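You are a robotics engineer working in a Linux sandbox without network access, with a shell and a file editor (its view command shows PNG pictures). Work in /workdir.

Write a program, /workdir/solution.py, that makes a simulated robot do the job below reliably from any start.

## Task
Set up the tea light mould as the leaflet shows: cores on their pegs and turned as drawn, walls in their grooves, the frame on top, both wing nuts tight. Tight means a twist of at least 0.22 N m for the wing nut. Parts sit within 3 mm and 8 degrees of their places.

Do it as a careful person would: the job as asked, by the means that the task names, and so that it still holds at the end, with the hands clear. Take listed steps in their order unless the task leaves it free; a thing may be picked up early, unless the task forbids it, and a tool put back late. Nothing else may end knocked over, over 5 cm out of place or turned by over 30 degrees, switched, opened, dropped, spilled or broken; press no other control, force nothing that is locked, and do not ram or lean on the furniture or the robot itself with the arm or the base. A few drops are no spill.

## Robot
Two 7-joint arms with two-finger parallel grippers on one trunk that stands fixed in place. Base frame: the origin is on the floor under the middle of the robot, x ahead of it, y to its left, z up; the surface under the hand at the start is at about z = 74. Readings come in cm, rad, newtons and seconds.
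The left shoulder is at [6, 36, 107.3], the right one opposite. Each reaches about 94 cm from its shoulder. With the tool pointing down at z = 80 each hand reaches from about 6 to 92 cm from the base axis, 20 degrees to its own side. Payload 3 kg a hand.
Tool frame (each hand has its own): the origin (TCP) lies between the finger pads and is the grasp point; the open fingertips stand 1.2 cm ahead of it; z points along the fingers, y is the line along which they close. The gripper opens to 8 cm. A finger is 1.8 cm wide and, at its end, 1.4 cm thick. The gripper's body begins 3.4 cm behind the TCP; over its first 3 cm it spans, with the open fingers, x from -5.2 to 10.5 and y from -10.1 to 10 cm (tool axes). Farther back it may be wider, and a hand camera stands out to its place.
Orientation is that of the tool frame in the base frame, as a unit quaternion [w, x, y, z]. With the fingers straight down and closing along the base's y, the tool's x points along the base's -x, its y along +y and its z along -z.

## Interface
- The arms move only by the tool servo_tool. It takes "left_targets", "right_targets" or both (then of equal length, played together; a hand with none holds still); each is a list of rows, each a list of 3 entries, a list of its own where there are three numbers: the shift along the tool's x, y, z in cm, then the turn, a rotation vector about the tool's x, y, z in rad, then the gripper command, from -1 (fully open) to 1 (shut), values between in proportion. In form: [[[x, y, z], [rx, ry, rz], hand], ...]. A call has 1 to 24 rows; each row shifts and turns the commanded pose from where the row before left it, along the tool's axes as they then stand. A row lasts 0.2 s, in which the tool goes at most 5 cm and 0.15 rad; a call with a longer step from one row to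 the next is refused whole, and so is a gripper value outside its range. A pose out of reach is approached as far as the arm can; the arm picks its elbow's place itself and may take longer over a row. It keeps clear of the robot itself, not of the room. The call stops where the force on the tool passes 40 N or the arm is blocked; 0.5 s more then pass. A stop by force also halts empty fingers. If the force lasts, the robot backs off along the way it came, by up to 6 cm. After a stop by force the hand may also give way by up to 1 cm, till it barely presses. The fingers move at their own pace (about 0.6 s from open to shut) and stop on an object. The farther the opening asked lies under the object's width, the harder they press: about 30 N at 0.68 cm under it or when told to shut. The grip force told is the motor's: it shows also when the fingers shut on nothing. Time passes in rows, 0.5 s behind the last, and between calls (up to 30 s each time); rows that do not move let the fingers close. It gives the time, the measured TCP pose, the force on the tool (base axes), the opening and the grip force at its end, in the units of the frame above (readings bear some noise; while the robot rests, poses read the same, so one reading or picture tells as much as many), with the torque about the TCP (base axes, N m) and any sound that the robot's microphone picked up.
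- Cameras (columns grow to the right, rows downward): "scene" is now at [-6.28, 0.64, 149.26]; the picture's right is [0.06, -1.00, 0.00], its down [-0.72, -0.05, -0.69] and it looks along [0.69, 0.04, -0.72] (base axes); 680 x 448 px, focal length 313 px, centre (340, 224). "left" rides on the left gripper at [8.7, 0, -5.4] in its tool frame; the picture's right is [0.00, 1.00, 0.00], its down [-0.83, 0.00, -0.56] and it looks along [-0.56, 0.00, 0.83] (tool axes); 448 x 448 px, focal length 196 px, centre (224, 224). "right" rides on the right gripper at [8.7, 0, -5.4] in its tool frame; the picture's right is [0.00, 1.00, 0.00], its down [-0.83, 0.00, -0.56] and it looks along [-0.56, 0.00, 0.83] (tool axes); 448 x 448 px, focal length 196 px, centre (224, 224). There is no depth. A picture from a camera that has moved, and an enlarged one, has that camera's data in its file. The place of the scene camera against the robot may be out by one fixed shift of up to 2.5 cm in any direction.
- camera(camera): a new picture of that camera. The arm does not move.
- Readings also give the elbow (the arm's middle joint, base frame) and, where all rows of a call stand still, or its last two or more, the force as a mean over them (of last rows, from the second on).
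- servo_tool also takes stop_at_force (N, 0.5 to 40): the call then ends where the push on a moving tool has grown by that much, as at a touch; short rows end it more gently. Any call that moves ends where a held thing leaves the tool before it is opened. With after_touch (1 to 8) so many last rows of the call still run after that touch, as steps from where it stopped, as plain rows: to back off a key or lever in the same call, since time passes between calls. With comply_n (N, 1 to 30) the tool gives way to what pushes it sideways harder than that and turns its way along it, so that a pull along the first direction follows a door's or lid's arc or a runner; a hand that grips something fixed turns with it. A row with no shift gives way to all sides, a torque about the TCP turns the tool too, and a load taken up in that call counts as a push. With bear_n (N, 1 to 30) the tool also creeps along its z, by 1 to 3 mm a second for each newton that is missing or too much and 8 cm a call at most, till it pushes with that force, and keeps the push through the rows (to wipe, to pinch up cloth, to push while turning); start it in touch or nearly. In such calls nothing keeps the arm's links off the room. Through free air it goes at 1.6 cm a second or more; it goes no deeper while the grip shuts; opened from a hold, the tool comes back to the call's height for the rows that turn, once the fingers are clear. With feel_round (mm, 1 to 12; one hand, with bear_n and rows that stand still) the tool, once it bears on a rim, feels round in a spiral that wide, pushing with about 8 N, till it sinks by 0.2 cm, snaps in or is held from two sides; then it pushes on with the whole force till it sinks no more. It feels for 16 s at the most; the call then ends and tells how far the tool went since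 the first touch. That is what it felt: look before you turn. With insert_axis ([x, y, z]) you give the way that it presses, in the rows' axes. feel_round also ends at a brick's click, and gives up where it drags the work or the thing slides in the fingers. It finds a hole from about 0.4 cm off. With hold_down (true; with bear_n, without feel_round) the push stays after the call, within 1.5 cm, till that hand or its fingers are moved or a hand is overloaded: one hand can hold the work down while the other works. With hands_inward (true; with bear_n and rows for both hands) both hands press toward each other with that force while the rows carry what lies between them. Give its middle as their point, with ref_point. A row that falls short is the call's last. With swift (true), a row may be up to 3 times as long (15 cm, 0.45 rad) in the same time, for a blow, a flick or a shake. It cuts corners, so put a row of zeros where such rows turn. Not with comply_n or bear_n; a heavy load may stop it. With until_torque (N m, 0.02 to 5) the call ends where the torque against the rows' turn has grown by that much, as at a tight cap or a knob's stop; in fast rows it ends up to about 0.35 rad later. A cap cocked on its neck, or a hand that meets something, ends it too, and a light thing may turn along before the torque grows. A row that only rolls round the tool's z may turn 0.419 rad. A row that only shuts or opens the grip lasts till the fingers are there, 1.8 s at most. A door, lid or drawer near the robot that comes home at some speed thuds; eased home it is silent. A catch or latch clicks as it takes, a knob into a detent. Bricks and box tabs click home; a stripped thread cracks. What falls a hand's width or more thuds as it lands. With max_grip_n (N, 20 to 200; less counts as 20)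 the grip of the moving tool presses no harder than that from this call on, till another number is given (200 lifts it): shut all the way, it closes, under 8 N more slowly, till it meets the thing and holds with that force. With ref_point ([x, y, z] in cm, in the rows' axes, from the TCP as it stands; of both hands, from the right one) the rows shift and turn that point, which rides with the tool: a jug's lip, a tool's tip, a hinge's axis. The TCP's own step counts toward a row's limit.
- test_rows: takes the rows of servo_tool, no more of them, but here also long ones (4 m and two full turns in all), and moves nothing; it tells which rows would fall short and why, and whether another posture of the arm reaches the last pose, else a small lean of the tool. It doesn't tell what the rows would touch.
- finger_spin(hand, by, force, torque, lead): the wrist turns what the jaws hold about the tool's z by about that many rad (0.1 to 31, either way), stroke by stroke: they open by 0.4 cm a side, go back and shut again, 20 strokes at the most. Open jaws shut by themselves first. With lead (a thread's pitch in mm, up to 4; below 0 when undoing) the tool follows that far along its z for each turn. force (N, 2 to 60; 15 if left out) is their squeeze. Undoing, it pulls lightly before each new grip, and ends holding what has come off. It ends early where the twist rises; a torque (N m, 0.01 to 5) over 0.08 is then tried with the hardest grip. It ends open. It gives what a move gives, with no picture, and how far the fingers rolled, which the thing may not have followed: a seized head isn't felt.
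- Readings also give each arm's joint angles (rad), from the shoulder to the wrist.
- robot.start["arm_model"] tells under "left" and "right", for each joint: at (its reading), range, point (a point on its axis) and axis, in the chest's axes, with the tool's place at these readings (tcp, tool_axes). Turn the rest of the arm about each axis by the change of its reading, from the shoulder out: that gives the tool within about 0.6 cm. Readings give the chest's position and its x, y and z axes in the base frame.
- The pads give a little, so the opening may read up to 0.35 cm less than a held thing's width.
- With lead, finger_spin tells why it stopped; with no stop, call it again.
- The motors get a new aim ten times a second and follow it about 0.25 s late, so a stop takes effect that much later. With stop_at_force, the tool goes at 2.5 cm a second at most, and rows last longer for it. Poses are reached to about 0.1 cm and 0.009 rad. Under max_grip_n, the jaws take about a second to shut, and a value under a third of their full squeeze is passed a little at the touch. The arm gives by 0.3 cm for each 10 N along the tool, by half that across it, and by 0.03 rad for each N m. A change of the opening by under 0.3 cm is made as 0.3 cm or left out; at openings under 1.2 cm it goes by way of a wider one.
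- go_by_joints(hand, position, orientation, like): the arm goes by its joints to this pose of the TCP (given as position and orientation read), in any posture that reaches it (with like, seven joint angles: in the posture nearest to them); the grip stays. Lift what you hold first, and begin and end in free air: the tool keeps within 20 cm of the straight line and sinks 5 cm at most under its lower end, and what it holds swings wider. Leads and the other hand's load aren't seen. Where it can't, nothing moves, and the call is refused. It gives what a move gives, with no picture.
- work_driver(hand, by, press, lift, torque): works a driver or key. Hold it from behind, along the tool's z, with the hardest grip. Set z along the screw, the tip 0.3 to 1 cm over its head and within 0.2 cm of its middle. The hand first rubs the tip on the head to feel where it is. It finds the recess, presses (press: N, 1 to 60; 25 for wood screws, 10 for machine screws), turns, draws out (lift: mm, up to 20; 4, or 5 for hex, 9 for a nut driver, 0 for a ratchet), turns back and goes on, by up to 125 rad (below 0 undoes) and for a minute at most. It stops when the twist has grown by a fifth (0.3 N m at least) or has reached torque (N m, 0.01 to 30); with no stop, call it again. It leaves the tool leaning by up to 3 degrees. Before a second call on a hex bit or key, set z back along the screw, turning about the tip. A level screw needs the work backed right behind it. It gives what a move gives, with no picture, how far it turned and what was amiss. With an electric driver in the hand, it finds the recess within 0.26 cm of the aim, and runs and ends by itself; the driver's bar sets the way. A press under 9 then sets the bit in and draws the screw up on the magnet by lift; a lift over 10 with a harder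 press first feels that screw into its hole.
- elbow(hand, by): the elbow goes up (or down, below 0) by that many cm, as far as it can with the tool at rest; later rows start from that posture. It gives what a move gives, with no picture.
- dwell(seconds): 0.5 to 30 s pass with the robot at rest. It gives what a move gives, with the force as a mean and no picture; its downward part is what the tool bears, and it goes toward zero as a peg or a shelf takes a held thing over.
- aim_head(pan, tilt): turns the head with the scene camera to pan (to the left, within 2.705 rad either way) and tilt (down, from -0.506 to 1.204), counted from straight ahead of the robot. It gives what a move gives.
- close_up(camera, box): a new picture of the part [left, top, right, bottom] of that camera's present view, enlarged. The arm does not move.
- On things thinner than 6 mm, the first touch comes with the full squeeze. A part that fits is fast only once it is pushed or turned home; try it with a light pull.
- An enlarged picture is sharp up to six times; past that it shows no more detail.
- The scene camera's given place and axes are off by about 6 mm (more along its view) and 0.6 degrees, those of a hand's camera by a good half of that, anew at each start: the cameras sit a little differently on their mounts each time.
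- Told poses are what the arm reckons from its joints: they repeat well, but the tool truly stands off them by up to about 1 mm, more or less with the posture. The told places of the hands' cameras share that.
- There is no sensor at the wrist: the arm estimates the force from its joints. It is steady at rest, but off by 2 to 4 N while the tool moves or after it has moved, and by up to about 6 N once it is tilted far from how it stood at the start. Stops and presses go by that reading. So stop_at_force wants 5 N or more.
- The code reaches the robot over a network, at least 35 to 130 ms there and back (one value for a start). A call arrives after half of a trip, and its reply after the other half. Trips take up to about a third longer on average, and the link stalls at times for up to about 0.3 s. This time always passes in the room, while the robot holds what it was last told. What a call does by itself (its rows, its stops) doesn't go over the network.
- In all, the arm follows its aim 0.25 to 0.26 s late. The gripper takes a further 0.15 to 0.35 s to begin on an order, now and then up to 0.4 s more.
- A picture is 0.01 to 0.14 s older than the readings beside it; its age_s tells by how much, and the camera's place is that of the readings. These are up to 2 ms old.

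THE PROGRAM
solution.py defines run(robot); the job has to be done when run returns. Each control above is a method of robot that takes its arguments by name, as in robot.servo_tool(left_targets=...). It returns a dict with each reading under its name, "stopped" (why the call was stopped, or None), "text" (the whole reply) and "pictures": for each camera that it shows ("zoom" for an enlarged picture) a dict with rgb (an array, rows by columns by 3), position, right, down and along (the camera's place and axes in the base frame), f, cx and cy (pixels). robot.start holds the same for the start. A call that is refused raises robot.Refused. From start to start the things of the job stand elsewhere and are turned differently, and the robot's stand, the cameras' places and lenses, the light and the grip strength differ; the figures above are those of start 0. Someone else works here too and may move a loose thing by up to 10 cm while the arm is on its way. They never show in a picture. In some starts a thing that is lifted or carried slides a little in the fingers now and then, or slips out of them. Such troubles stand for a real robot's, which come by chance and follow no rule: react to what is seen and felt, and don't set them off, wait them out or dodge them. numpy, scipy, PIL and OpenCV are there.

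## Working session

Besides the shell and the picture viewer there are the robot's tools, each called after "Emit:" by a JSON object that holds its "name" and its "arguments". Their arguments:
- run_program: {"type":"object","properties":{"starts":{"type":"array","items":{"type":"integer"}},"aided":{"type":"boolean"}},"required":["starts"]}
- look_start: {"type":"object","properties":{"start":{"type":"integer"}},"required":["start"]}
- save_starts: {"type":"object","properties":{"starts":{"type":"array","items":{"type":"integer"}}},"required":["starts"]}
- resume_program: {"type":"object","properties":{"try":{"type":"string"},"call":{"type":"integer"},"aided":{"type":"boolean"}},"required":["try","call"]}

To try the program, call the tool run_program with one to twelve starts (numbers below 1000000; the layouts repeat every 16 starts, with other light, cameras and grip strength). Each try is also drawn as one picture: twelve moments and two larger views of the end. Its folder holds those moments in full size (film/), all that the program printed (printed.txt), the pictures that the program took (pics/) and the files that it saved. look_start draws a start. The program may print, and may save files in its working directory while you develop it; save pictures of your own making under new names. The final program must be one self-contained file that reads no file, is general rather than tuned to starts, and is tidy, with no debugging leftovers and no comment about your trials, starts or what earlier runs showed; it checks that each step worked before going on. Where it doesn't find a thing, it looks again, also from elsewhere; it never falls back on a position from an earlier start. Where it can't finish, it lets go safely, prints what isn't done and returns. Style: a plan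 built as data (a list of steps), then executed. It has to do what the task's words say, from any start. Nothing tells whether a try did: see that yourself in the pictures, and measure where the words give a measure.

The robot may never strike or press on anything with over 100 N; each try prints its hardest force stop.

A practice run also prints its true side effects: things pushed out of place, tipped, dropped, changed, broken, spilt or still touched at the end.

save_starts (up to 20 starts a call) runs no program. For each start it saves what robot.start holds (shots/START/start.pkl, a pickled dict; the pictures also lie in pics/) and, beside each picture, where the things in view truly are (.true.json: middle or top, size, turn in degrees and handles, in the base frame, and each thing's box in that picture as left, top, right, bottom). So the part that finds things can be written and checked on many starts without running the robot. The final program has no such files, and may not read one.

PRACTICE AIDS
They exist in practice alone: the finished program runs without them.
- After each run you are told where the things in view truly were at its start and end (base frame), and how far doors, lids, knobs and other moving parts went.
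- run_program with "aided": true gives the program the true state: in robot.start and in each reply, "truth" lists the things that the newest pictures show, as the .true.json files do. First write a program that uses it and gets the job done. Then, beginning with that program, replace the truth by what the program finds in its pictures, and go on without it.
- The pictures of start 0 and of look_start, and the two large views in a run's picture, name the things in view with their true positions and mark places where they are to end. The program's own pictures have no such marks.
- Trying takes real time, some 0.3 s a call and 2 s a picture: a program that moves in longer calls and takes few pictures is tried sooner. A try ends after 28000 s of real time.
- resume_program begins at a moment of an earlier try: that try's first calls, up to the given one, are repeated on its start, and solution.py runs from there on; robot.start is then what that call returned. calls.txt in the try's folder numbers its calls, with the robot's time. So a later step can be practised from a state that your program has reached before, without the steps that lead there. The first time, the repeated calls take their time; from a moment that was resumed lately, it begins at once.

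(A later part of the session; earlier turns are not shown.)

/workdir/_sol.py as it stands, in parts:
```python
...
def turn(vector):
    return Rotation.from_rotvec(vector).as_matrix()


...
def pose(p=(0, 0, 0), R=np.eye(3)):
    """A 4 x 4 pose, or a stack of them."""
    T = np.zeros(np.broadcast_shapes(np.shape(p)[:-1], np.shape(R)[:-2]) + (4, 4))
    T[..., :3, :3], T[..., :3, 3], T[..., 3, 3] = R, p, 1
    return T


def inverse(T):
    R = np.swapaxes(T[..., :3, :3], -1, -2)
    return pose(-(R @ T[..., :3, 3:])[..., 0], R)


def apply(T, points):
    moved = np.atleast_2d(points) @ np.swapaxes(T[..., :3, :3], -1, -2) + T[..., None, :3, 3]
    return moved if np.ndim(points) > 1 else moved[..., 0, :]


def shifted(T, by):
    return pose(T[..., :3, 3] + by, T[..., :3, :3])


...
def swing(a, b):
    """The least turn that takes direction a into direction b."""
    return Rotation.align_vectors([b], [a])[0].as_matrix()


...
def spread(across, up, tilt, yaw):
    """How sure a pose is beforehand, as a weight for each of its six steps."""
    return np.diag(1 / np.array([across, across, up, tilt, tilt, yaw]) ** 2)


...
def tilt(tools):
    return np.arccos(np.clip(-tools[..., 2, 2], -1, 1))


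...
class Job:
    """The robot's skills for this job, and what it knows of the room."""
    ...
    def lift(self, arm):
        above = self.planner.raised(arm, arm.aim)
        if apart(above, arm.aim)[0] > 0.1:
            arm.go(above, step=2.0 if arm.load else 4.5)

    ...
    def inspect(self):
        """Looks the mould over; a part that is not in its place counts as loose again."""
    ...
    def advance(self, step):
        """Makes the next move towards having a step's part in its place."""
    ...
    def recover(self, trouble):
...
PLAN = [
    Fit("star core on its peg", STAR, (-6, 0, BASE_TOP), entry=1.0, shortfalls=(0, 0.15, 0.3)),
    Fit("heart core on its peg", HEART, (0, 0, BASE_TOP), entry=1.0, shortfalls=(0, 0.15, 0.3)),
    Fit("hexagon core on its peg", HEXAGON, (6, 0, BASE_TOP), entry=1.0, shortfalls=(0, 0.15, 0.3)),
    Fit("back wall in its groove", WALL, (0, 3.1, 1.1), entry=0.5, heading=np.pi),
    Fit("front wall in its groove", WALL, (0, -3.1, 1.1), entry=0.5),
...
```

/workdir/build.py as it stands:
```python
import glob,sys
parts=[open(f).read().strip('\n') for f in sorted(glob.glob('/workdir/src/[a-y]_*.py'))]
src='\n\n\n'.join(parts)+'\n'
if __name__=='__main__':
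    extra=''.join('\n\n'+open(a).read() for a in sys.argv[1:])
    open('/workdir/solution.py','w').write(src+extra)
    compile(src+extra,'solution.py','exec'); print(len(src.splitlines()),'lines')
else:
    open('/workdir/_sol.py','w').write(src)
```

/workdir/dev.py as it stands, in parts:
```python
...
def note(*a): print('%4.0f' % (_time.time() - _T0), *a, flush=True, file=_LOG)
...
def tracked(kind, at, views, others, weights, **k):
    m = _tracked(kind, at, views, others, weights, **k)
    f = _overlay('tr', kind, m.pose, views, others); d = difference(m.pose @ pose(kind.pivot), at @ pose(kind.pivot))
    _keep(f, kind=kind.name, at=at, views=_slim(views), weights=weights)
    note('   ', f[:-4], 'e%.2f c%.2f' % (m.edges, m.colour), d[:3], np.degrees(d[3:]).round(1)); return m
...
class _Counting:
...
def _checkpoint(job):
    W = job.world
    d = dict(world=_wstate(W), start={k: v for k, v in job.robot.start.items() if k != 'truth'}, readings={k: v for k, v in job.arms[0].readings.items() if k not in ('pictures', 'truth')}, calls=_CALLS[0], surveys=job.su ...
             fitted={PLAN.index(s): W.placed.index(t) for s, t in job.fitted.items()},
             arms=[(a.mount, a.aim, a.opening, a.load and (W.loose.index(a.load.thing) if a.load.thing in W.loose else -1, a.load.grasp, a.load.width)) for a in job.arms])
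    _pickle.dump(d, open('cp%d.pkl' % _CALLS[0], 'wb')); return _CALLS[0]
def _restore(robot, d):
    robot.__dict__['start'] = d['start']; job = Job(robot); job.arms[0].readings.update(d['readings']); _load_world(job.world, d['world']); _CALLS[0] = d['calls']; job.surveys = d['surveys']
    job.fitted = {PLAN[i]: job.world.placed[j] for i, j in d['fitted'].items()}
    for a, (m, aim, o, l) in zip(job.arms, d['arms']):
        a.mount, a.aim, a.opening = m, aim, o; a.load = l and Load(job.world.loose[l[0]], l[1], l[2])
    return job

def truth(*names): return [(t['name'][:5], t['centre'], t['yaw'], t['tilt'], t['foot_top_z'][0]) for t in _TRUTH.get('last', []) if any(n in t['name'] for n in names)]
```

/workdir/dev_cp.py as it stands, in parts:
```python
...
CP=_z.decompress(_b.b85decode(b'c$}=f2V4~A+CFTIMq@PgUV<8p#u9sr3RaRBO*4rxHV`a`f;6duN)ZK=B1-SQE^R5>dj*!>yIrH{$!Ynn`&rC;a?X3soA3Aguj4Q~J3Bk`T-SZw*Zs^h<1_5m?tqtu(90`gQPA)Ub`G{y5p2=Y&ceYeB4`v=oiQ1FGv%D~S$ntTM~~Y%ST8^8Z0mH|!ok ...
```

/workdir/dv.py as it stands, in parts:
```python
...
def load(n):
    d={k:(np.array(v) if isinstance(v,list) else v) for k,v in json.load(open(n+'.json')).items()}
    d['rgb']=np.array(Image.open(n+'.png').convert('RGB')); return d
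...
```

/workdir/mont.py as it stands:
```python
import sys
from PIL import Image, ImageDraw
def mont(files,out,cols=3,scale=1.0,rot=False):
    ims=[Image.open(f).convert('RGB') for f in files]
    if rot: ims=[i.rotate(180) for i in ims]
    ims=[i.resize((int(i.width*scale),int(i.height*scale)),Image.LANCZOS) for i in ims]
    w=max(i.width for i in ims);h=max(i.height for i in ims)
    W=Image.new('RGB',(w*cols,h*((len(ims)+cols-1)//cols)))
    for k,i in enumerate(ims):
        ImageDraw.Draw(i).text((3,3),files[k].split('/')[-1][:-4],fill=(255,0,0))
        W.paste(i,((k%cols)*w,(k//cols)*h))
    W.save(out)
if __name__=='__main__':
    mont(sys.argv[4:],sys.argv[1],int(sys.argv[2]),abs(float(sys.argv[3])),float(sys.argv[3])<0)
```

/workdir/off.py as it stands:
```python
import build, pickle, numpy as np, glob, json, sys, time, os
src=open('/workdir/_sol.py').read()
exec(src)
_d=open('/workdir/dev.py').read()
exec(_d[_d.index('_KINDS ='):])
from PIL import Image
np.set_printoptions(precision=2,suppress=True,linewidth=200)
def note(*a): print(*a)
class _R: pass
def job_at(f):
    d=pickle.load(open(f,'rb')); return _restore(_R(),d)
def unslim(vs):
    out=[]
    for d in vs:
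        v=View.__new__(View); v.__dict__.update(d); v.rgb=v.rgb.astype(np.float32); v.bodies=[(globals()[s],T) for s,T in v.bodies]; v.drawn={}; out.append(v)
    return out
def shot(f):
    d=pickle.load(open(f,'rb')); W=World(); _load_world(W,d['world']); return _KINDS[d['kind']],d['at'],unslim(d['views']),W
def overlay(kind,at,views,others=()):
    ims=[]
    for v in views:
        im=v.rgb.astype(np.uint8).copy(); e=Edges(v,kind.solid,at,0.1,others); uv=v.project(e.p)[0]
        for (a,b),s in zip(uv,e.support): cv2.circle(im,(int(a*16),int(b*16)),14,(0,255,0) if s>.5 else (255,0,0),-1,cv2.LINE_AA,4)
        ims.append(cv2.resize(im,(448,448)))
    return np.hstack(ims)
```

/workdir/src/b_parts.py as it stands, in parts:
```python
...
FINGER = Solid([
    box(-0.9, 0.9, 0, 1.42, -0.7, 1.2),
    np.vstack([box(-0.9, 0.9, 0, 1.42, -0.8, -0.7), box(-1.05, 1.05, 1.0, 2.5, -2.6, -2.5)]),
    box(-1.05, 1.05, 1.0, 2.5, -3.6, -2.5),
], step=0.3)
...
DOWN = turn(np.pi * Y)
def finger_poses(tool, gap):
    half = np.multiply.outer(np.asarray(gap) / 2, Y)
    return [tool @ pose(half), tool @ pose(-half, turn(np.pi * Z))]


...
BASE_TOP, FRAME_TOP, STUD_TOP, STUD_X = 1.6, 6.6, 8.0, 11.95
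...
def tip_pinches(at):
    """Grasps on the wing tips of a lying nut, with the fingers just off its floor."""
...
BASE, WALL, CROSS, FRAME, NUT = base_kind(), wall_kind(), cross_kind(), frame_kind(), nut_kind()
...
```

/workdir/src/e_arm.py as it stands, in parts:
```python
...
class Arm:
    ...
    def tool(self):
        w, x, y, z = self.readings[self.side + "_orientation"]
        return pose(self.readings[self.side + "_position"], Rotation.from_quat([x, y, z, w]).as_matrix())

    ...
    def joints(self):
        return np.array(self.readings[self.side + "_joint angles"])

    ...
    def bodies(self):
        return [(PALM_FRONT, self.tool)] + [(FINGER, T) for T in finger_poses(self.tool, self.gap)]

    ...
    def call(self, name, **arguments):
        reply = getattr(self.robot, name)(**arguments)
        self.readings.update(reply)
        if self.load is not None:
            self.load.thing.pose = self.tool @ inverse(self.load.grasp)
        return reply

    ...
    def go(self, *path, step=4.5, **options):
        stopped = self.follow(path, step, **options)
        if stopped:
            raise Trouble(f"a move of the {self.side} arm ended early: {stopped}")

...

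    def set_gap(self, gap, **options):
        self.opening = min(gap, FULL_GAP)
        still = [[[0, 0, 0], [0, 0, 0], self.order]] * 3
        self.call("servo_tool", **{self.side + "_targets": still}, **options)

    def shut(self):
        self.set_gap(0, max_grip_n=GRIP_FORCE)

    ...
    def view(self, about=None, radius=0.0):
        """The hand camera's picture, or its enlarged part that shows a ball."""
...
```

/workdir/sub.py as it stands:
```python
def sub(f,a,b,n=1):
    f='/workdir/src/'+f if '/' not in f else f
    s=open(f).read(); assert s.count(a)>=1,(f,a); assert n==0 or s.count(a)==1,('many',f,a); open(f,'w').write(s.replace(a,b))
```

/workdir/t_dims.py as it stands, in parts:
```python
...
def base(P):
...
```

View /tmp/m.png

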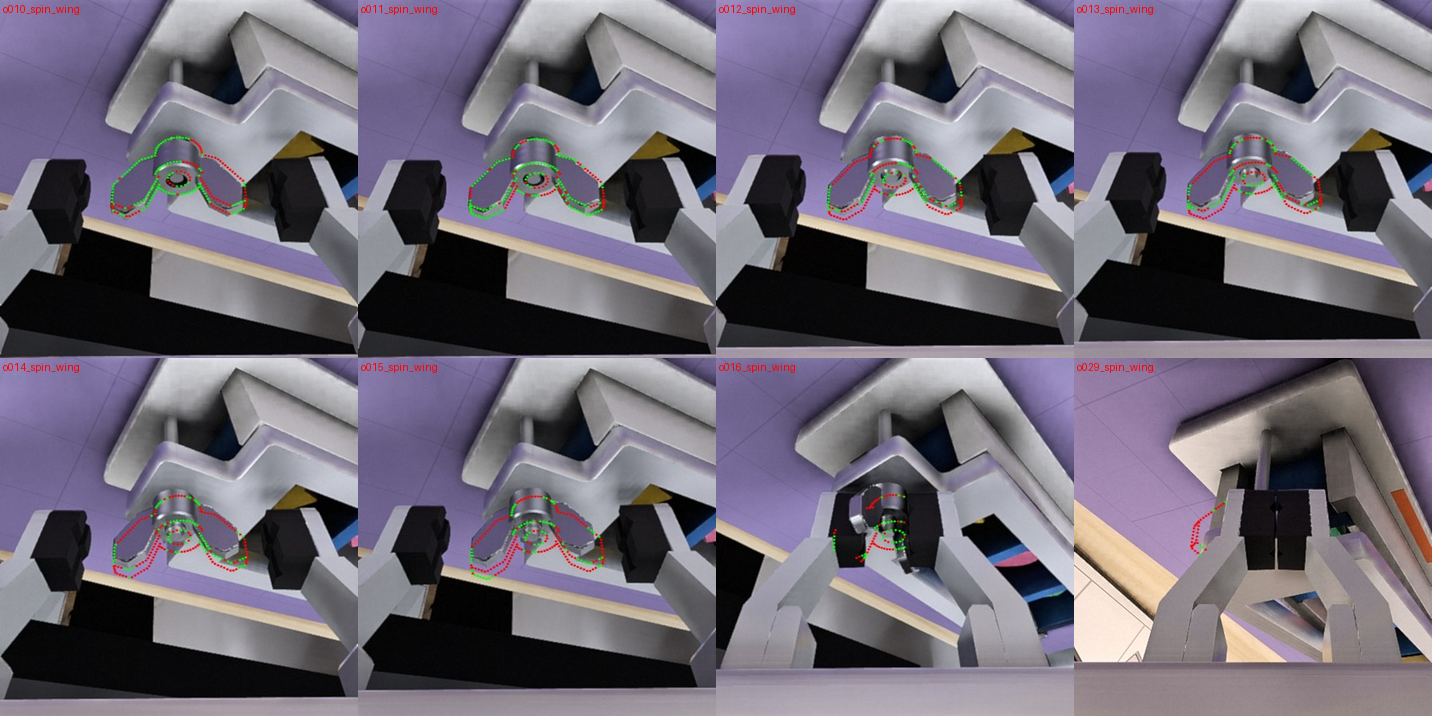

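```bash
cd /workdir && python3 - <<'E'
from sub import sub
sub('e_arm.py','''    def set_gap(self, gap, **options):''','''    def roll(self, angle, step=0.4, **options):
        """Rolls the tool about its z; tells why it stopped early, if it did."""
        count = int(np.clip(np.ceil(abs(angle) / step), 1, 24))
        rows = [[[0, 0, 0], [0, 0, angle / count], self.order]] * count
        stopped = self.call("servo_tool", **{self.side + "_targets": rows}, **options)["stopped"]
        self.aim = self.tool if stopped else self.aim @ pose(R=turn(angle * Z))
        return stopped

    def set_gap(self, gap, **options):''')
E
cat > dev_nut.py <<'E'
def tr(arm):
    arm.view(); return [(t[0], t[1], t[2], t[3], t[4]) for t in truth('wing', 'frame', 'base') if t[1][2] > 77]
def run(robot):
    job = _restore(_Counting(robot), _pickle.loads(CP)); W = job.world
    try:
        W.base.pose[2, 3] = 74.8
        for s, t in job.fitted.items(): t.pose = W.base.pose @ s.place
        job.inspect()
        note(job.arms[0].limits.T)
        def let_go(arm):
            if not (arm.load and arm.load.thing in W.placed): return Job.let_go(job, arm)
            nut = arm.load.thing
            note('held', tr(arm), nut.pose[:3, 3], 'tool', arm.tool[:3, 3], arm.joints)
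            arm.load = None
            first = min(np.pi, arm.limits[6, 1] - 0.3 - arm.joints[6])
            arm.roll(first); note('first', first, arm.joints, tr(arm))
            arm.set_gap(5.2); note('open', tr(arm))
            stud = min([apply(W.base.pose, (x, 0, FRAME_TOP + 1.45)) for x in (-STUD_X, STUD_X)], key=lambda p: np.linalg.norm(p - arm.tool[:3, 3]))
            arm.go(pose(stud, swing(arm.aim[:3, 2], -Z) @ arm.aim[:3, :3]), step=0.5)
            back = np.pi / 2
            while arm.joints[6] - back > arm.limits[6, 1] - 0.25 - np.pi: back += np.pi
            if arm.joints[6] - back < arm.limits[6, 0] + 0.1: back -= np.pi
            arm.roll(-back)
            for k in range(8):
                arm.shut(); t0 = arm.readings[arm.side + '_ft_torque']
                s = arm.roll(np.pi, until_torque=0.3)
                note('stroke', k, s, arm.readings['time'], arm.tool[:3, 3], arm.joints, 'gap', arm.gap, t0, arm.readings[arm.side + '_ft_torque'], arm.readings[arm.side + '_force'], tr(arm))
                arm.set_gap(5.2); arm.roll(-np.pi)
            nut.pose = pose(stud - 1.3 * Z, arm.aim[:3, :3] @ DOWN); job.last = nut.pose
            m = tracked(NUT, nut.pose, [arm.view(nut.middle, 4)], W.bodies([nut]), spread(0.1, 0.3, 0.01, 0.3)); note('seen', m.pose[:3, 3], tr(arm))
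            job.lift(arm)
        job.let_go = let_go
        for step in PLAN[10:12]:
            for _ in range(4):
                note('STEP', step.words, _checkpoint(job))
                try: job.advance(step)
                except Trouble as t:
                    note('TROUBLE', t); job.recover(t)
                if step in job.fitted: job.fitted[step].pose = job.last; break
        note('END cp', _checkpoint(job))
    except Exception:
        note(_tb.format_exc()[-700:])
E
python3 build.py dev.py dev_cp.py dev_nut.py
```

```text
2011 lines
```

Emit:
{"name": "resume_program", "arguments": {"try": "024_start4", "call": 442, "aided": true}}

```text
start 4: the program ran to its end; ended at 1262 s after 224 calls; force stops 1, the hardest at 40 N; side effects: none; picture: runs/027_start4/film.png
truly, at the start (base frame, cm): mould base middle [60.3, 8.6, 78.8], turned -88.0 degrees; star core middle [69.1, -29.5, 76.1], turned 158.0 degrees; heart core middle [76.4, 16.1, 76.1], turned -68.0 degrees; hexagon core middle [41.5, -7.2, 75.3], turned 91.0 degrees; grooved wall middle [67.3, 27.5, 77.0], turned 173.0 degrees; grooved wall middle [47.0, -27.5, 77.0], turned -92.0 degrees; cross wall middle [55.2, 34.0, 76.8], turned -16.0 degrees; cross wall middle [68.7, 18.5, 76.8], turned -143.0 degrees; cross wall middle [80.0, -15.0, 76.5], turned -114.0 degrees; cross wall middle [58.9, -17.2, 76.8], turned -170.0 degrees; clamp frame middle [48.5, 8.2, 75.3], turned -88.0 degrees; wing nut middle [68.3, 9.7, 75.5], turned 58.0 degrees; wing nut middle [63.3, -14.5, 75.5], turned 4.0 degrees; work board middle [60.3, 8.6, 74.4], turned -88.0 degrees
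truly, at the end (base frame, cm): mould base middle [60.2, 8.7, 78.8], turned -87.0 degrees; star core middle [60.1, 14.7, 77.7], turned -86.0 degrees; heart core middle [60.2, 8.7, 77.7], turned -87.0 degrees; hexagon core middle [60.5, 2.7, 77.7], turned 93.0 degrees; grooved wall middle [63.3, 8.8, 78.1], turned 93.0 degrees; grooved wall middle [57.1, 8.5, 78.1], turned -87.0 degrees; cross wall middle [59.8, 17.7, 78.4], turned 93.0 degrees; cross wall middle [60.0, 11.7, 78.4], turned 92.0 degrees; cross wall middle [60.6, -0.3, 78.4], turned -87.0 degrees; cross wall middle [60.4, 5.7, 78.4], turned -88.0 degrees; clamp frame middle [60.2, 8.6, 80.9], turned -87.0 degrees; wing nut middle [59.7, 20.6, 82.7], turned 112.0 degrees; wing nut middle [60.8, -3.2, 82.6], turned -132.0 degrees; work board middle [60.3, 8.6, 74.4], turned -88.0 degrees; mould leaflet middle [94.8, 18.3, 87.3], turned -99.0 degrees
```

```bash
cd /workdir && grep -v "_tr_\|inspect" runs/027_start4/log.txt | cut -c1-360
```

```text
   6 [[-2.86 -1.73 -2.86  0.1  -2.86 -0.58 -3.65]
 [ 2.86  1.73  2.86  3.04  2.86  3.12  2.08]]
   6 STEP first wing nut on its stud 446
  12     o002_loc_wing e0.81 c0.44 [68.12 39.14 75.71] moved [ 0.06  0.34 -0.11] up [-0.01  0.    1.  ] off level 0.13
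  13   move wing nut left cost 0.3 w3.72 tilt 0>0 home grasp [0. 0. 2.]
  18   gap 3.69 31.6 [0.2, 1.1, 0.6]
  21   move wing nut left cost 0.2 w3.69 tilt 0>2 home grasp [-0.07  0.09  1.92]
  38 insert 0 0 left -0.13 [1.8, -1.2, 3.3]
  38 held [('mould', [60.3, 8.6, 78.8], -88.0, 0, 74.8), ('clamp', [60.2, 8.5, 80.9], -88.0, 0, 80.4), ('wing ', [59.8, 20.5, 83.2], 62.0, 4, 82.0)] [59.79 20.49 81.98] tool [59.65 20.54 83.96] [ 0.33  0.39 -0.05  2.22  0.04  0.5  -0.24]
  45 first 2.01294 [-0.04  0.42  0.3   2.2  -0.25  0.52 -2.05] [('mould', [60.2, 8.6, 78.8], -88.0, 0, 74.8), ('clamp', [60.2, 8.6, 80.9], -88.0, 0, 80.4), ('wing ', [59.7, 20.5, 83.0], -53.0, 0, 82.0)]
  49 open [('mould', [60.2, 8.6, 78.8], -88.0, 0, 74.8), ('clamp', [60.2, 8.6, 80.9], -88.0, 0, 80.4), ('wing ', [59.7, 20.5, 83.0], -53.0, 0, 82.0)]
  55   gap 1.44 30.2 [0.2, 0.4, -0.5]
  61 stroke 0 None 884.9 [59.64 20.61 82.77] [-0.96  1.31  1.36  2.08 -1.43  1.27 -3.64] gap 1.44 [-0.11, -0.09, 0.0] [-0.06, -0.05, -0.09] [-1.2, 1.3, -0.2] [('mould', [60.2, 8.7, 78.8], -87.0, 0, 74.8), ('clamp', [60.2, 8.7, 80.9], -87.0, 0, 80.4), ('wing ', [59.7, 20.6, 83.0], -87.0, 0, 82.0)]
  67   gap 1.44 30.0 [0.5, 0.6, 0.8]
  73 stroke 1 None 893.8 [59.68 20.63 82.69] [-0.96  1.32  1.37  2.07 -1.44  1.28 -3.64] gap 1.44 [-0.11, -0.11, -0.03] [0.01, 0.01, -0.05] [0.9, 1.3, 0.1] [('mould', [60.2, 8.7, 78.8], -88.0, 0, 74.8), ('clamp', [60.2, 8.7, 80.9], -88.0, 0, 80.4), ('wing ', [59.7, 20.6, 83.0], 93.0, 0, 81.9)]
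  78   gap 1.41 34.2 [-0.2, 1.0, 0.5]
  85 stroke 2 None 903.0 [59.69 20.62 82.73] [-0.96  1.31  1.37  2.07 -1.44  1.27 -3.64] gap 1.41 [-0.23, -0.09, -0.05] [-0.19, -0.04, 0.02] [0.1, 3.8, 1.7] [('mould', [60.2, 8.7, 78.8], -88.0, 0, 74.8), ('clamp', [60.2, 8.7, 80.9], -88.0, 0, 80.4), ('wing ', [59.7, 20.6, 82.9], -86.0, 0, 81.9)]
  91   gap 1.44 29.3 [-0.2, -0.4, 0.1]
  97 stroke 3 None 911.7 [59.7  20.6  82.72] [-0.96  1.32  1.37  2.07 -1.44  1.28 -3.65] gap 1.44 [-0.05, -0.06, 0.08] [-0.03, -0.1, -0.07] [0.0, 2.5, -0.5] [('mould', [60.2, 8.7, 78.8], -88.0, 0, 74.8), ('clamp', [60.2, 8.7, 80.9], -88.0, 0, 80.4), ('wing ', [59.7, 20.6, 82.9], 94.0, 0, 81.8)]
 103   gap 1.41 34.0 [0.1, 0.1, -0.8]
 109 stroke 4 None 920.5 [59.67 20.6  82.74] [-0.96  1.32  1.37  2.07 -1.44  1.28 -3.65] gap 1.41 [-0.05, -0.04, 0.02] [-0.06, 0.09, 0.03] [-0.1, 3.3, 0.9] [('mould', [60.2, 8.7, 78.8], -88.0, 0, 74.8), ('clamp', [60.2, 8.7, 80.9], -88.0, 0, 80.4), ('wing ', [59.7, 20.6, 82.8], -85.0, 0, 81.8)]
 116   gap 1.41 29.2 [1.9, 0.7, 0.0]
 125 stroke 5 None 930.4 [59.68 20.62 82.73] [-0.96  1.32  1.37  2.07 -1.44  1.28 -3.64] gap 1.41 [-0.13, 0.13, -0.17] [-0.16, -0.07, -0.13] [-0.5, 3.8, 0.6] [('mould', [60.2, 8.7, 78.8], -88.0, 0, 74.8), ('clamp', [60.2, 8.7, 80.9], -88.0, 0, 80.4), ('wing ', [59.7, 20.6, 82.8], 96.0, 0, 81.7)]
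 132   gap 1.41 30.0 [0.7, 0.0, 0.9]
 137 stroke 6 None 939.4 [59.67 20.61 82.72] [-0.96  1.32  1.37  2.07 -1.44  1.28 -3.65] gap 1.33 [-0.08, 0.05, 0.04] [-0.09, 0.07, 0.12] [0.4, 2.3, -0.1] [('mould', [60.2, 8.7, 78.8], -88.0, 0, 74.8), ('clamp', [60.2, 8.7, 80.9], -88.0, 0, 80.4), ('wing ', [59.7, 20.6, 82.7], -68.0, 0, 81.7)]
 143   gap 1.33 33.0 [1.4, 0.8, 2.9]
 150 stroke 7 None 948.1 [59.66 20.63 82.77] [-0.96  1.32  1.37  2.07 -1.44  1.28 -3.65] gap 1.33 [-0.18, 0.18, -0.03] [-0.17, -0.07, -0.11] [-0.4, 4.2, 0.8] [('mould', [60.2, 8.7, 78.8], -88.0, 0, 74.8), ('clamp', [60.2, 8.7, 80.9], -88.0, 0, 80.4), ('wing ', [59.7, 20.6, 82.7], 112.0, 0, 81.6)]
 156 seen [59.63 20.57 81.61] [('mould', [60.2, 8.7, 78.8], -88.0, 0, 74.8), ('clamp', [60.2, 8.7, 80.9], -88.0, 0, 80.4), ('wing ', [59.7, 20.6, 82.7], 112.0, 0, 81.6)]
 157 TROUBLE a move of the left arm ended early: the arm fell short
 157 STEP second wing nut on its stud 520
 159   gbj left [-0.93  1.14  1.31  2.09 -1.29  1.15 -0.53] [-0.81  0.85  1.12  2.11 -1.04  0.9  -0.63] [-0.71  0.99  1.07  2.11 -1.05  1.03 -0.67]
 160   gbj left [-0.81  0.85  1.12  2.11 -1.04  0.9  -0.63] [-0.68  0.69  0.96  2.13 -0.84  0.77 -0.74] [-0.5   0.84  0.83  2.13 -0.8   0.91 -0.81]
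 161   gbj left [-0.68  0.69  0.96  2.13 -0.84  0.77 -0.74] [-0.38  0.5   0.64  2.17 -0.5   0.62 -0.95] [-0.28  0.69  0.59  2.15 -0.56  0.79 -0.96]
 161   gbj left [-0.38  0.5   0.64  2.17 -0.5   0.62 -0.95] [-0.14  0.43  0.4   2.18 -0.29  0.58 -1.09] [-0.06  0.55  0.35  2.17 -0.32  0.67 -1.1 ]
 171     o010_loc_wing e0.78 c0.70 [ 63.31 -14.56  75.53] moved [-0.    0.03  0.01] up [-0.  1. -0.] off level 0.02
 176   move wing nut right cost 14.7 w3.68 tilt 29>46 [ 64.21 -18.12  75.  ] grasp [-0.    0.84  1.77]
 190   STOP servo_tool stopped in row 1 (right hand): the force on the tool passed its limit at 40 N (the reading [ 63.48 -15.27  76.28] [-0.09  0.74  0.39  1.97  0.54  0.48 -1.96] [33.1, -35.41, 125.49] [0.7, -0.8, 1.2]
 190   gap 0.65 0.1 [0.7, -0.8, 1.2]
 193 TROUBLE the wing nut was not between the fingers as meant
 221 parts wing(83.1,6.0)
 221 STEP second wing nut on its stud 552
 240     o013_loc_wing e0.22 c0.78 [82.88  2.83 75.34] moved [-0.21 -3.17  0.57] up [ 0.72 -0.21  0.66] off level 2.18
 240 TROUBLE the wing nut is not where it was
 271 parts wing(83.2,6.4)
 271 STEP second wing nut on its stud 571
 290     o015_loc_wing e0.23 c0.71 [82.91  4.03 74.88] moved [-0.26 -2.37 -0.2 ] up [0.28 0.84 0.46] off level 0.89
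 290 TROUBLE the wing nut is not where it was
 321 parts wing(64.8,-12.1)
 321 STEP second wing nut on its stud 590
 337     o017_loc_wing e0.75 c0.49 [ 64.95 -12.04  75.8 ] moved [ 0.19  0.01 -0.05] up [-0.  0.  1.] off level 0.02
 337   move wing nut right cost 0.1 w3.72 tilt 0>0 home grasp [0.  0.  1.7]
 346   gap 3.69 31.6 [0.8, 0.6, 1.0]
 349   move wing nut right cost 0.2 w3.69 tilt 0>2 home grasp [-0.07  0.09  1.73]
 361 insert 0 0 left -0.10 [-1.1, -1.7, 3.6]
 361 held [('mould', [60.2, 8.7, 78.8], -88.0, 0, 74.8), ('clamp', [60.2, 8.7, 80.9], -88.0, 0, 80.4), ('wing ', [59.7, 20.6, 82.7], 112.0, 0, 81.6), ('wing ', [60.7, -3.1, 83.1], -117.0, 3, 82.0)] [60.81 -3.19 81.99] tool [60.69 -3.19 83.75] [ 0.42  0.58  0.13  1.89 -0.16  0.66  1.13]
 365 first 0.64994 [ 0.55  0.58 -0.    1.89 -0.05  0.66  1.71] [('mould', [60.2, 8.7, 78.8], -88.0, 0, 74.8), ('clamp', [60.1, 8.7, 80.9], -88.0, 0, 80.4), ('wing ', [59.7, 20.6, 82.7], 112.0, 0, 81.6), ('wing ', [60.6, -3.2, 83.0], -155.0, 0, 82.0)]
 367 open [('mould', [60.2, 8.7, 78.8], -88.0, 0, 74.8), ('clamp', [60.1, 8.7, 80.9], -88.0, 0, 80.4), ('wing ', [59.7, 20.6, 82.7], 112.0, 0, 81.6), ('wing ', [60.6, -3.2, 83.0], -155.0, 0, 82.0)]
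 373   gap 1.44 30.5 [1.1, 0.0, 0.9]
 380 stroke 0 None 1189.4 [60.73 -3.31 82.72] [ 0.24  0.64  0.32  1.86 -0.3   0.69  0.28] gap 1.44 [0.1, 0.19, 0.08] [0.26, 0.18, 0.18] [-1.3, -1.7, 0.3] [('mould', [60.2, 8.7, 78.8], -87.0, 0, 74.8), ('clamp', [60.2, 8.6, 80.9], -87.0, 0, 80.4), ('wing ', [59.7, 20.6, 82.7], 112.0, 0, 81.6), ('wing ', [60.8, -3.2, 83.0], 26.0, 0, 81.9)]
 388   gap 1.44 29.4 [-0.5, 0.5, 0.7]
 394 stroke 1 None 1198.5 [60.77 -3.23 82.74] [ 0.23  0.64  0.33  1.86 -0.31  0.7   0.29] gap 1.44 [0.01, 0.15, 0.08] [0.13, 0.2, 0.09] [0.7, 0.6, 0.5] [('mould', [60.2, 8.7, 78.8], -87.0, 0, 74.8), ('clamp', [60.2, 8.7, 80.9], -87.0, 0, 80.4), ('wing ', [59.7, 20.6, 82.7], 112.0, 0, 81.6), ('wing ', [60.8, -3.2, 82.9], -154.0, 0, 81.9)]
 401   gap 1.44 29.9 [0.1, 0.1, -0.6]
 410 stroke 2 None 1208.0 [60.81 -3.27 82.77] [ 0.23  0.64  0.33  1.86 -0.3   0.69  0.29] gap 1.44 [-0.05, 0.18, 0.02] [-0.09, 0.14, -0.02] [-0.5, -0.1, 0.9] [('mould', [60.2, 8.7, 78.8], -87.0, 0, 74.8), ('clamp', [60.2, 8.7, 80.9], -87.0, 0, 80.4), ('wing ', [59.7, 20.6, 82.7], 112.0, 0, 81.6), ('wing ', [60.8, -3.2, 82.9], 27.0, 0, 81.8)]
 417   gap 1.44 29.9 [0.7, 0.9, 0.1]
 427 stroke 3 None 1217.9 [60.74 -3.28 82.73] [ 0.22  0.64  0.34  1.86 -0.32  0.69  0.3 ] gap 1.44 [0.02, 0.29, 0.04] [-0.06, 0.29, 0.05] [1.0, 0.6, 0.6] [('mould', [60.2, 8.7, 78.8], -87.0, 0, 74.8), ('clamp', [60.2, 8.6, 80.9], -88.0, 0, 80.4), ('wing ', [59.7, 20.6, 82.7], 112.0, 0, 81.6), ('wing ', [60.7, -3.2, 82.8], -153.0, 0, 81.8)]
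 435   gap 1.41 29.7 [0.8, 0.4, 0.8]
 446 stroke 4 None 1228.5 [60.72 -3.32 82.73] [ 0.23  0.64  0.33  1.86 -0.3   0.69  0.29] gap 1.41 [0.06, 0.36, -0.03] [0.04, 0.36, 0.0] [1.4, -2.5, -0.1] [('mould', [60.2, 8.7, 78.8], -87.0, 0, 74.8), ('clamp', [60.2, 8.6, 80.9], -87.0, 0, 80.4), ('wing ', [59.7, 20.6, 82.7], 112.0, 0, 81.6), ('wing ', [60.8, -3.2, 82.8], 28.0, 0, 81.7)]
 454   gap 1.41 29.8 [0.3, 1.0, 0.7]
 459 stroke 5 None 1237.3 [60.77 -3.26 82.75] [ 0.22  0.64  0.34  1.86 -0.32  0.69  0.29] gap 1.41 [-0.02, 0.22, 0.11] [0.0, 0.08, 0.04] [-0.2, -0.7, 1.2] [('mould', [60.2, 8.7, 78.8], -87.0, 0, 74.8), ('clamp', [60.2, 8.7, 80.9], -87.0, 0, 80.4), ('wing ', [59.7, 20.6, 82.7], 112.0, 0, 81.6), ('wing ', [60.7, -3.2, 82.7], -151.0, 0, 81.7)]
 465   gap 1.41 30.0 [0.2, 0.3, 0.3]
 471 stroke 6 None 1246.0 [60.76 -3.28 82.75] [ 0.21  0.64  0.35  1.85 -0.33  0.7   0.3 ] gap 1.41 [-0.06, 0.23, 0.21] [0.02, 0.15, 0.03] [-0.9, 0.9, 1.5] [('mould', [60.2, 8.7, 78.8], -87.0, 0, 74.8), ('clamp', [60.2, 8.6, 80.9], -87.0, 0, 80.4), ('wing ', [59.7, 20.6, 82.7], 112.0, 0, 81.6), ('wing ', [60.8, -3.2, 82.7], 31.0, 0, 81.6)]
 477   gap 1.41 30.2 [0.6, 1.0, 0.2]
 487 stroke 7 None 1255.8 [60.78 -3.3  82.73] [ 0.22  0.64  0.34  1.86 -0.32  0.69  0.29] gap 1.33 [-0.05, 0.39, 0.03] [-0.04, 0.36, -0.02] [1.0, 0.4, 0.8] [('mould', [60.2, 8.7, 78.8], -87.0, 0, 74.8), ('clamp', [60.2, 8.6, 80.9], -87.0, 0, 80.4), ('wing ', [59.7, 20.6, 82.7], 112.0, 0, 81.6), ('wing ', [60.8, -3.2, 82.6], -132.0, 0, 81.6)]
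 491 seen [60.82 -3.29 81.45] [('mould', [60.2, 8.7, 78.8], -87.0, 0, 74.8), ('clamp', [60.2, 8.6, 80.9], -87.0, 0, 80.4), ('wing ', [59.7, 20.6, 82.7], 112.0, 0, 81.6), ('wing ', [60.8, -3.2, 82.6], -132.0, 0, 81.6)]
 492 END cp 666
```

```bash
cd /workdir && grep "o01[01]" runs/027_start4/log.txt; ls runs/027_start4/o01*; python3 mont.py /tmp/m.png 2 0.9 runs/027_start4/o010_loc_wing.jpg runs/027_start4/o011_tr_wing.jpg runs/026_start4/o017_loc_wing.jpg runs/026_start4/o018_tr_wing.jpg runs/026_start4/o019_tr_wing.jpg
```

```text
 171     o010_loc_wing e0.78 c0.70 [ 63.31 -14.56  75.53] moved [-0.    0.03  0.01] up [-0.  1. -0.] off level 0.02
 187     o011_tr_wing e0.86 c0.46 [ 0.11  0.04 -0.  ] [-0.   0.   0.2]
runs/027_start4/o010_loc_wing.jpg
runs/027_start4/o010_loc_wing.pkl
runs/027_start4/o011_tr_wing.jpg
runs/027_start4/o011_tr_wing.pkl
runs/027_start4/o012_survey.pkl
runs/027_start4/o013_loc_wing.jpg
runs/027_start4/o013_loc_wing.pkl
runs/027_start4/o014_survey.pkl
runs/027_start4/o015_loc_wing.jpg
runs/027_start4/o015_loc_wing.pkl
runs/027_start4/o016_survey.pkl
runs/027_start4/o017_loc_wing.jpg
runs/027_start4/o017_loc_wing.pkl
runs/027_start4/o018_tr_wing.jpg
runs/027_start4/o018_tr_wing.pkl
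runs/027_start4/o019_tr_wing.jpg
runs/027_start4/o019_tr_wing.pkl
```

View /tmp/m.png

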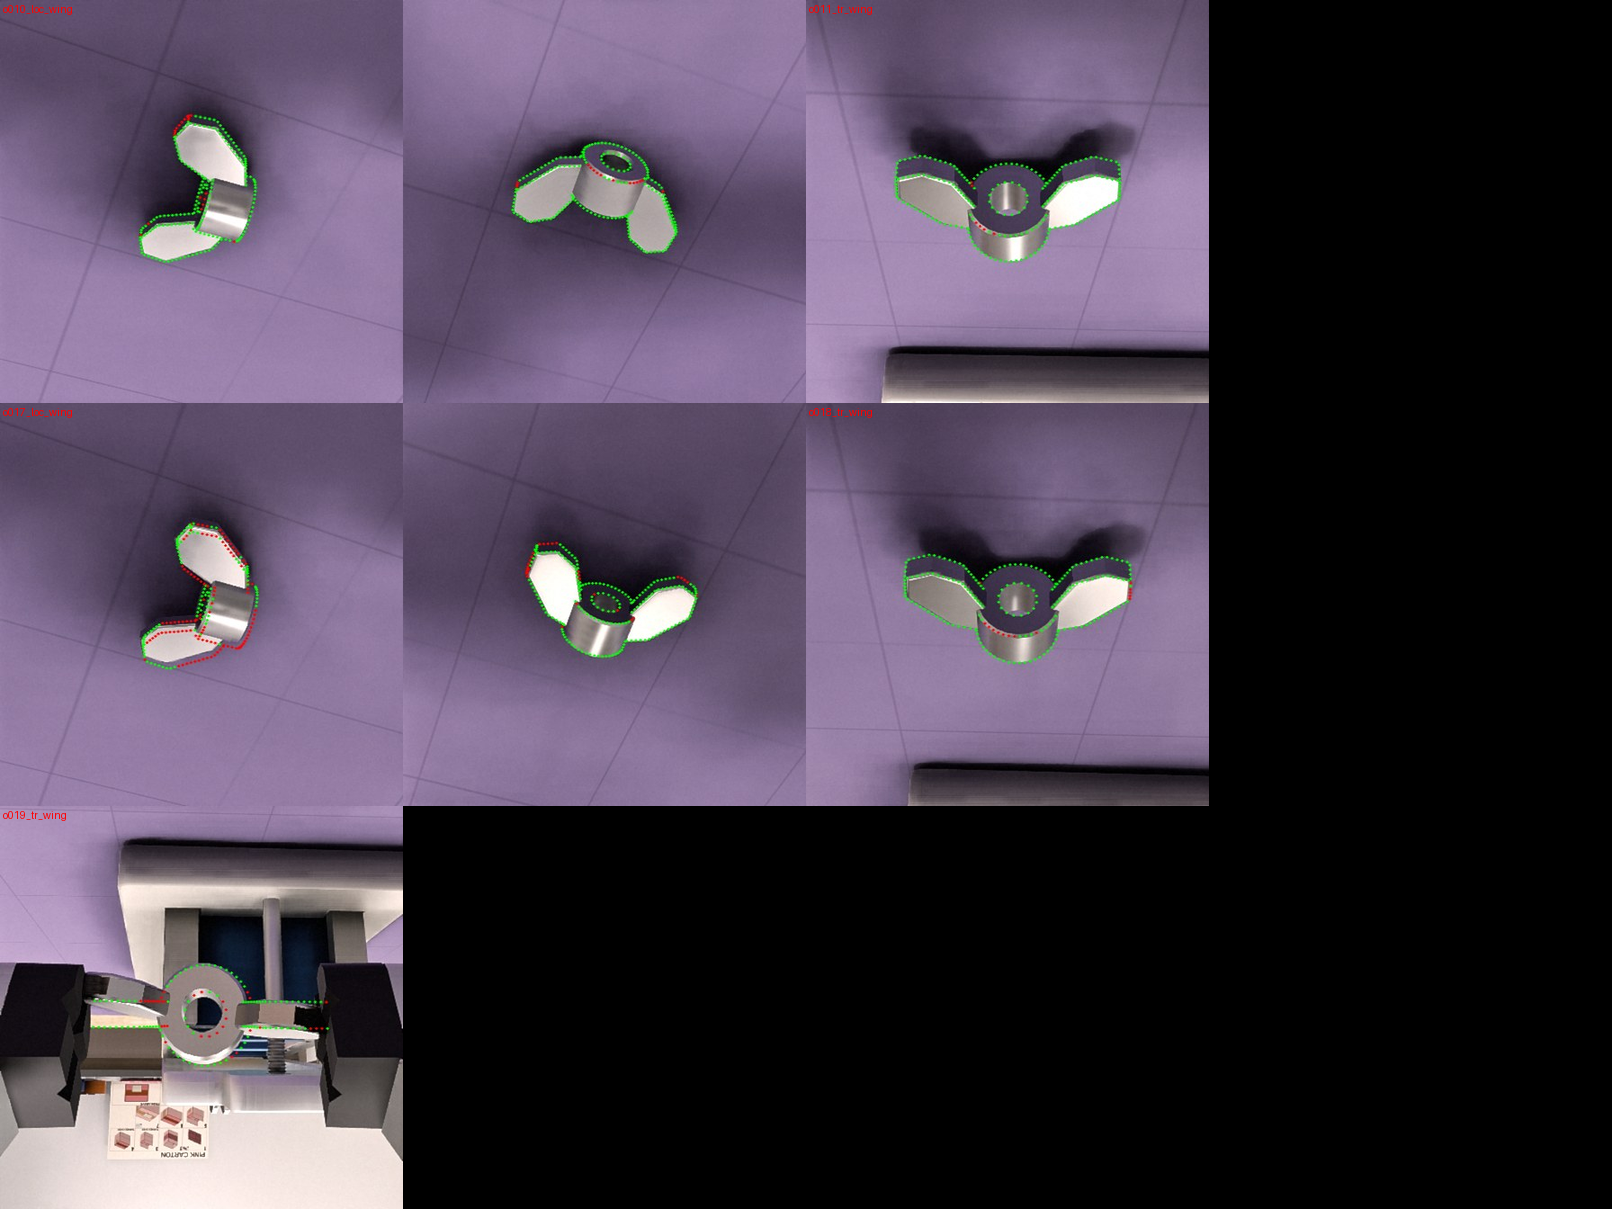

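```bash
cd /workdir && cat > /tmp/t.py <<'E'
exec(open('off.py').read())
kind,at,views,W=shot('runs/027_start4/o011_tr_wing.pkl')
for g,w,c in tip_pinches(at)[:17]:
    tool=at@g
    low=min(apply(T,FINGER.corners)[:,2].min() for T in finger_poses(tool,4.7))-74.8
    tool=shifted(tool,-low*Z)
    out=[]
    for roll in (0,0.22):
        P=at@pose(R=turn(roll*Z))
        for x in (1.89,-1.89)[:1+(roll>0)]:
            q=apply(inverse(tool)@P,np.array([(x,-.18,1.29),(x,.18,1.29),(x*.97,0,1.88)]))
            out.append(q[:,[0,2]].ravel())
    print('%.0f'%np.degrees(tilt(tool)),'%.2f'%c,g[:3,3],*out)
E
python3 /tmp/t.py; sed -n '/^5[2-4][0-9] /p' runs/027_start4/calls.txt | head -30; ls runs/027_start4/pics | awk -F_ '$1>560 && $1<620' | grep png | tr '\n' ' '
```

```text
46 0.77 [-0.    0.83  1.52] [0.83 0.48 0.57 0.23 0.29 0.78] [ 0.53  0.19  0.28 -0.06  0.    0.5 ] [1.12 0.76 0.87 0.52 0.58 1.06]
40 0.80 [-0.    0.85  1.12] [ 0.48  0.83  0.25  0.55 -0.08  1.07] [ 0.21  0.51 -0.01  0.24 -0.34  0.77] [0.75 1.14 0.52 0.87 0.17 1.38]
34 0.76 [-0.    0.85  1.22] [ 0.48  0.82  0.28  0.52 -0.11  1.  ] [ 0.25  0.47  0.05  0.18 -0.33  0.67] [0.71 1.15 0.51 0.86 0.12 1.33]
29 0.67 [-0.    0.84  1.27] [ 0.43  0.83  0.26  0.51 -0.17  0.95] [ 0.23  0.46  0.07  0.15 -0.36  0.6 ] [0.63 1.18 0.46 0.87 0.02 1.3 ]
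23 0.58 [-0.    0.81  1.32] [ 0.38  0.82  0.24  0.49 -0.23  0.88] [ 0.22  0.44  0.09  0.11 -0.38  0.51] [ 0.54  1.19  0.41  0.87 -0.07  1.25]
17 0.48 [-0.    0.76  1.37] [ 0.34  0.8   0.23  0.45 -0.28  0.8 ] [ 0.21  0.4   0.11  0.06 -0.4   0.42] [ 0.46  1.19  0.35  0.85 -0.16  1.18]
11 0.32 [-0.    0.71  1.37] [ 0.24  0.77  0.17  0.42 -0.37  0.71] [ 0.16  0.36  0.09  0.02 -0.45  0.32] [ 0.32  1.17  0.25  0.83 -0.29  1.1 ]
6 0.13 [-0.    0.64  1.37] [ 0.16  0.72  0.12  0.36 -0.45  0.6 ] [ 0.12  0.31  0.08 -0.04 -0.49  0.2 ] [ 0.2   1.13  0.16  0.78 -0.41  1.  ]
0 -0.12 [-0.    0.55  1.32] [ 0.04  0.65  0.03  0.29 -0.55  0.47] [ 0.03  0.23  0.03 -0.12 -0.56  0.07] [ 0.04  1.06  0.04  0.7  -0.55  0.87]
6 0.13 [-0.    0.64  1.67] [ 0.31  0.77  0.35  0.41 -0.26  0.53] [ 0.35  0.35  0.39  0.   -0.22  0.13] [ 0.27  1.17  0.3   0.82 -0.3   0.93]
11 0.32 [-0.    0.71  1.67] [ 0.22  0.86  0.29  0.51 -0.32  0.57] [ 0.3   0.46  0.37  0.11 -0.25  0.18] [ 0.14  1.26  0.21  0.92 -0.4   0.96]
17 0.48 [-0.    0.76  1.67] [ 0.11  0.94  0.22  0.59 -0.4   0.59] [ 0.24  0.54  0.34  0.2  -0.28  0.21] [-0.01  1.33  0.1   0.99 -0.51  0.97]
23 0.58 [-0.    0.81  1.72] [ 0.05  1.    0.19  0.67 -0.42  0.61] [ 0.21  0.62  0.35  0.29 -0.27  0.24] [-0.11  1.38  0.03  1.05 -0.58  0.97]
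29 0.67 [-0.    0.84  1.77] [-0.02  1.05  0.15  0.74 -0.45  0.61] [ 0.18  0.69  0.35  0.38 -0.26  0.26] [-0.22  1.41 -0.05  1.1  -0.64  0.96]
34 0.76 [-0.    0.85  1.82] [-0.09  1.08  0.11  0.79 -0.48  0.6 ] [ 0.14  0.74  0.34  0.45 -0.25  0.27] [-0.32  1.42 -0.12  1.13 -0.7   0.93]
40 0.80 [-0.    0.85  1.92] [-0.12  1.13  0.11  0.86 -0.46  0.62] [ 0.14  0.81  0.37  0.55 -0.2   0.31] [-0.39  1.44 -0.16  1.18 -0.72  0.92]
46 0.77 [-0.    0.83  1.52] [-0.5   0.82 -0.25  0.57 -0.79  0.27] [-0.2   0.53  0.05  0.28 -0.5  -0.01] [-0.8   1.1  -0.54  0.86 -1.07  0.55]
520 955.0 s servo_tool
521 956.8 s go_by_joints
522 957.8 s go_by_joints
523 959.1 s go_by_joints
524 960.3 s go_by_joints
525 961.6 s go_by_joints
526 965.7 s servo_tool
527 968.4 s servo_tool
528 968.5 s close_up
529 972.6 s servo_tool
530 973.8 s go_by_joints
531 973.9 s close_up
532 984.5 s servo_tool
533 988.5 s servo_tool
534 989.8 s go_by_joints
535 989.9 s close_up
536 991.4 s servo_tool
537 993.4 s servo_tool
538 995.1 s servo_tool
539 996.7 s servo_tool
540 997.9 s servo_tool
541 998.9 s servo_tool
542 1004.2 s servo_tool
543 1005.4 s go_by_joints
544 1007.9 s servo_tool
545 1008.0 s camera
546 1010.0 s servo_tool
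547 1010.1 s camera
548 1012.6 s servo_tool
549 1015.6 s servo_tool
561_left.png 566_left.png 569_zoom.png 570_left.png 580_zoom.png 583_zoom.png 588_zoom.png 598_left.png 600_left.png 603_right.png 605_right.png 609_zoom.png 613_zoom.png 618_left.png 
```

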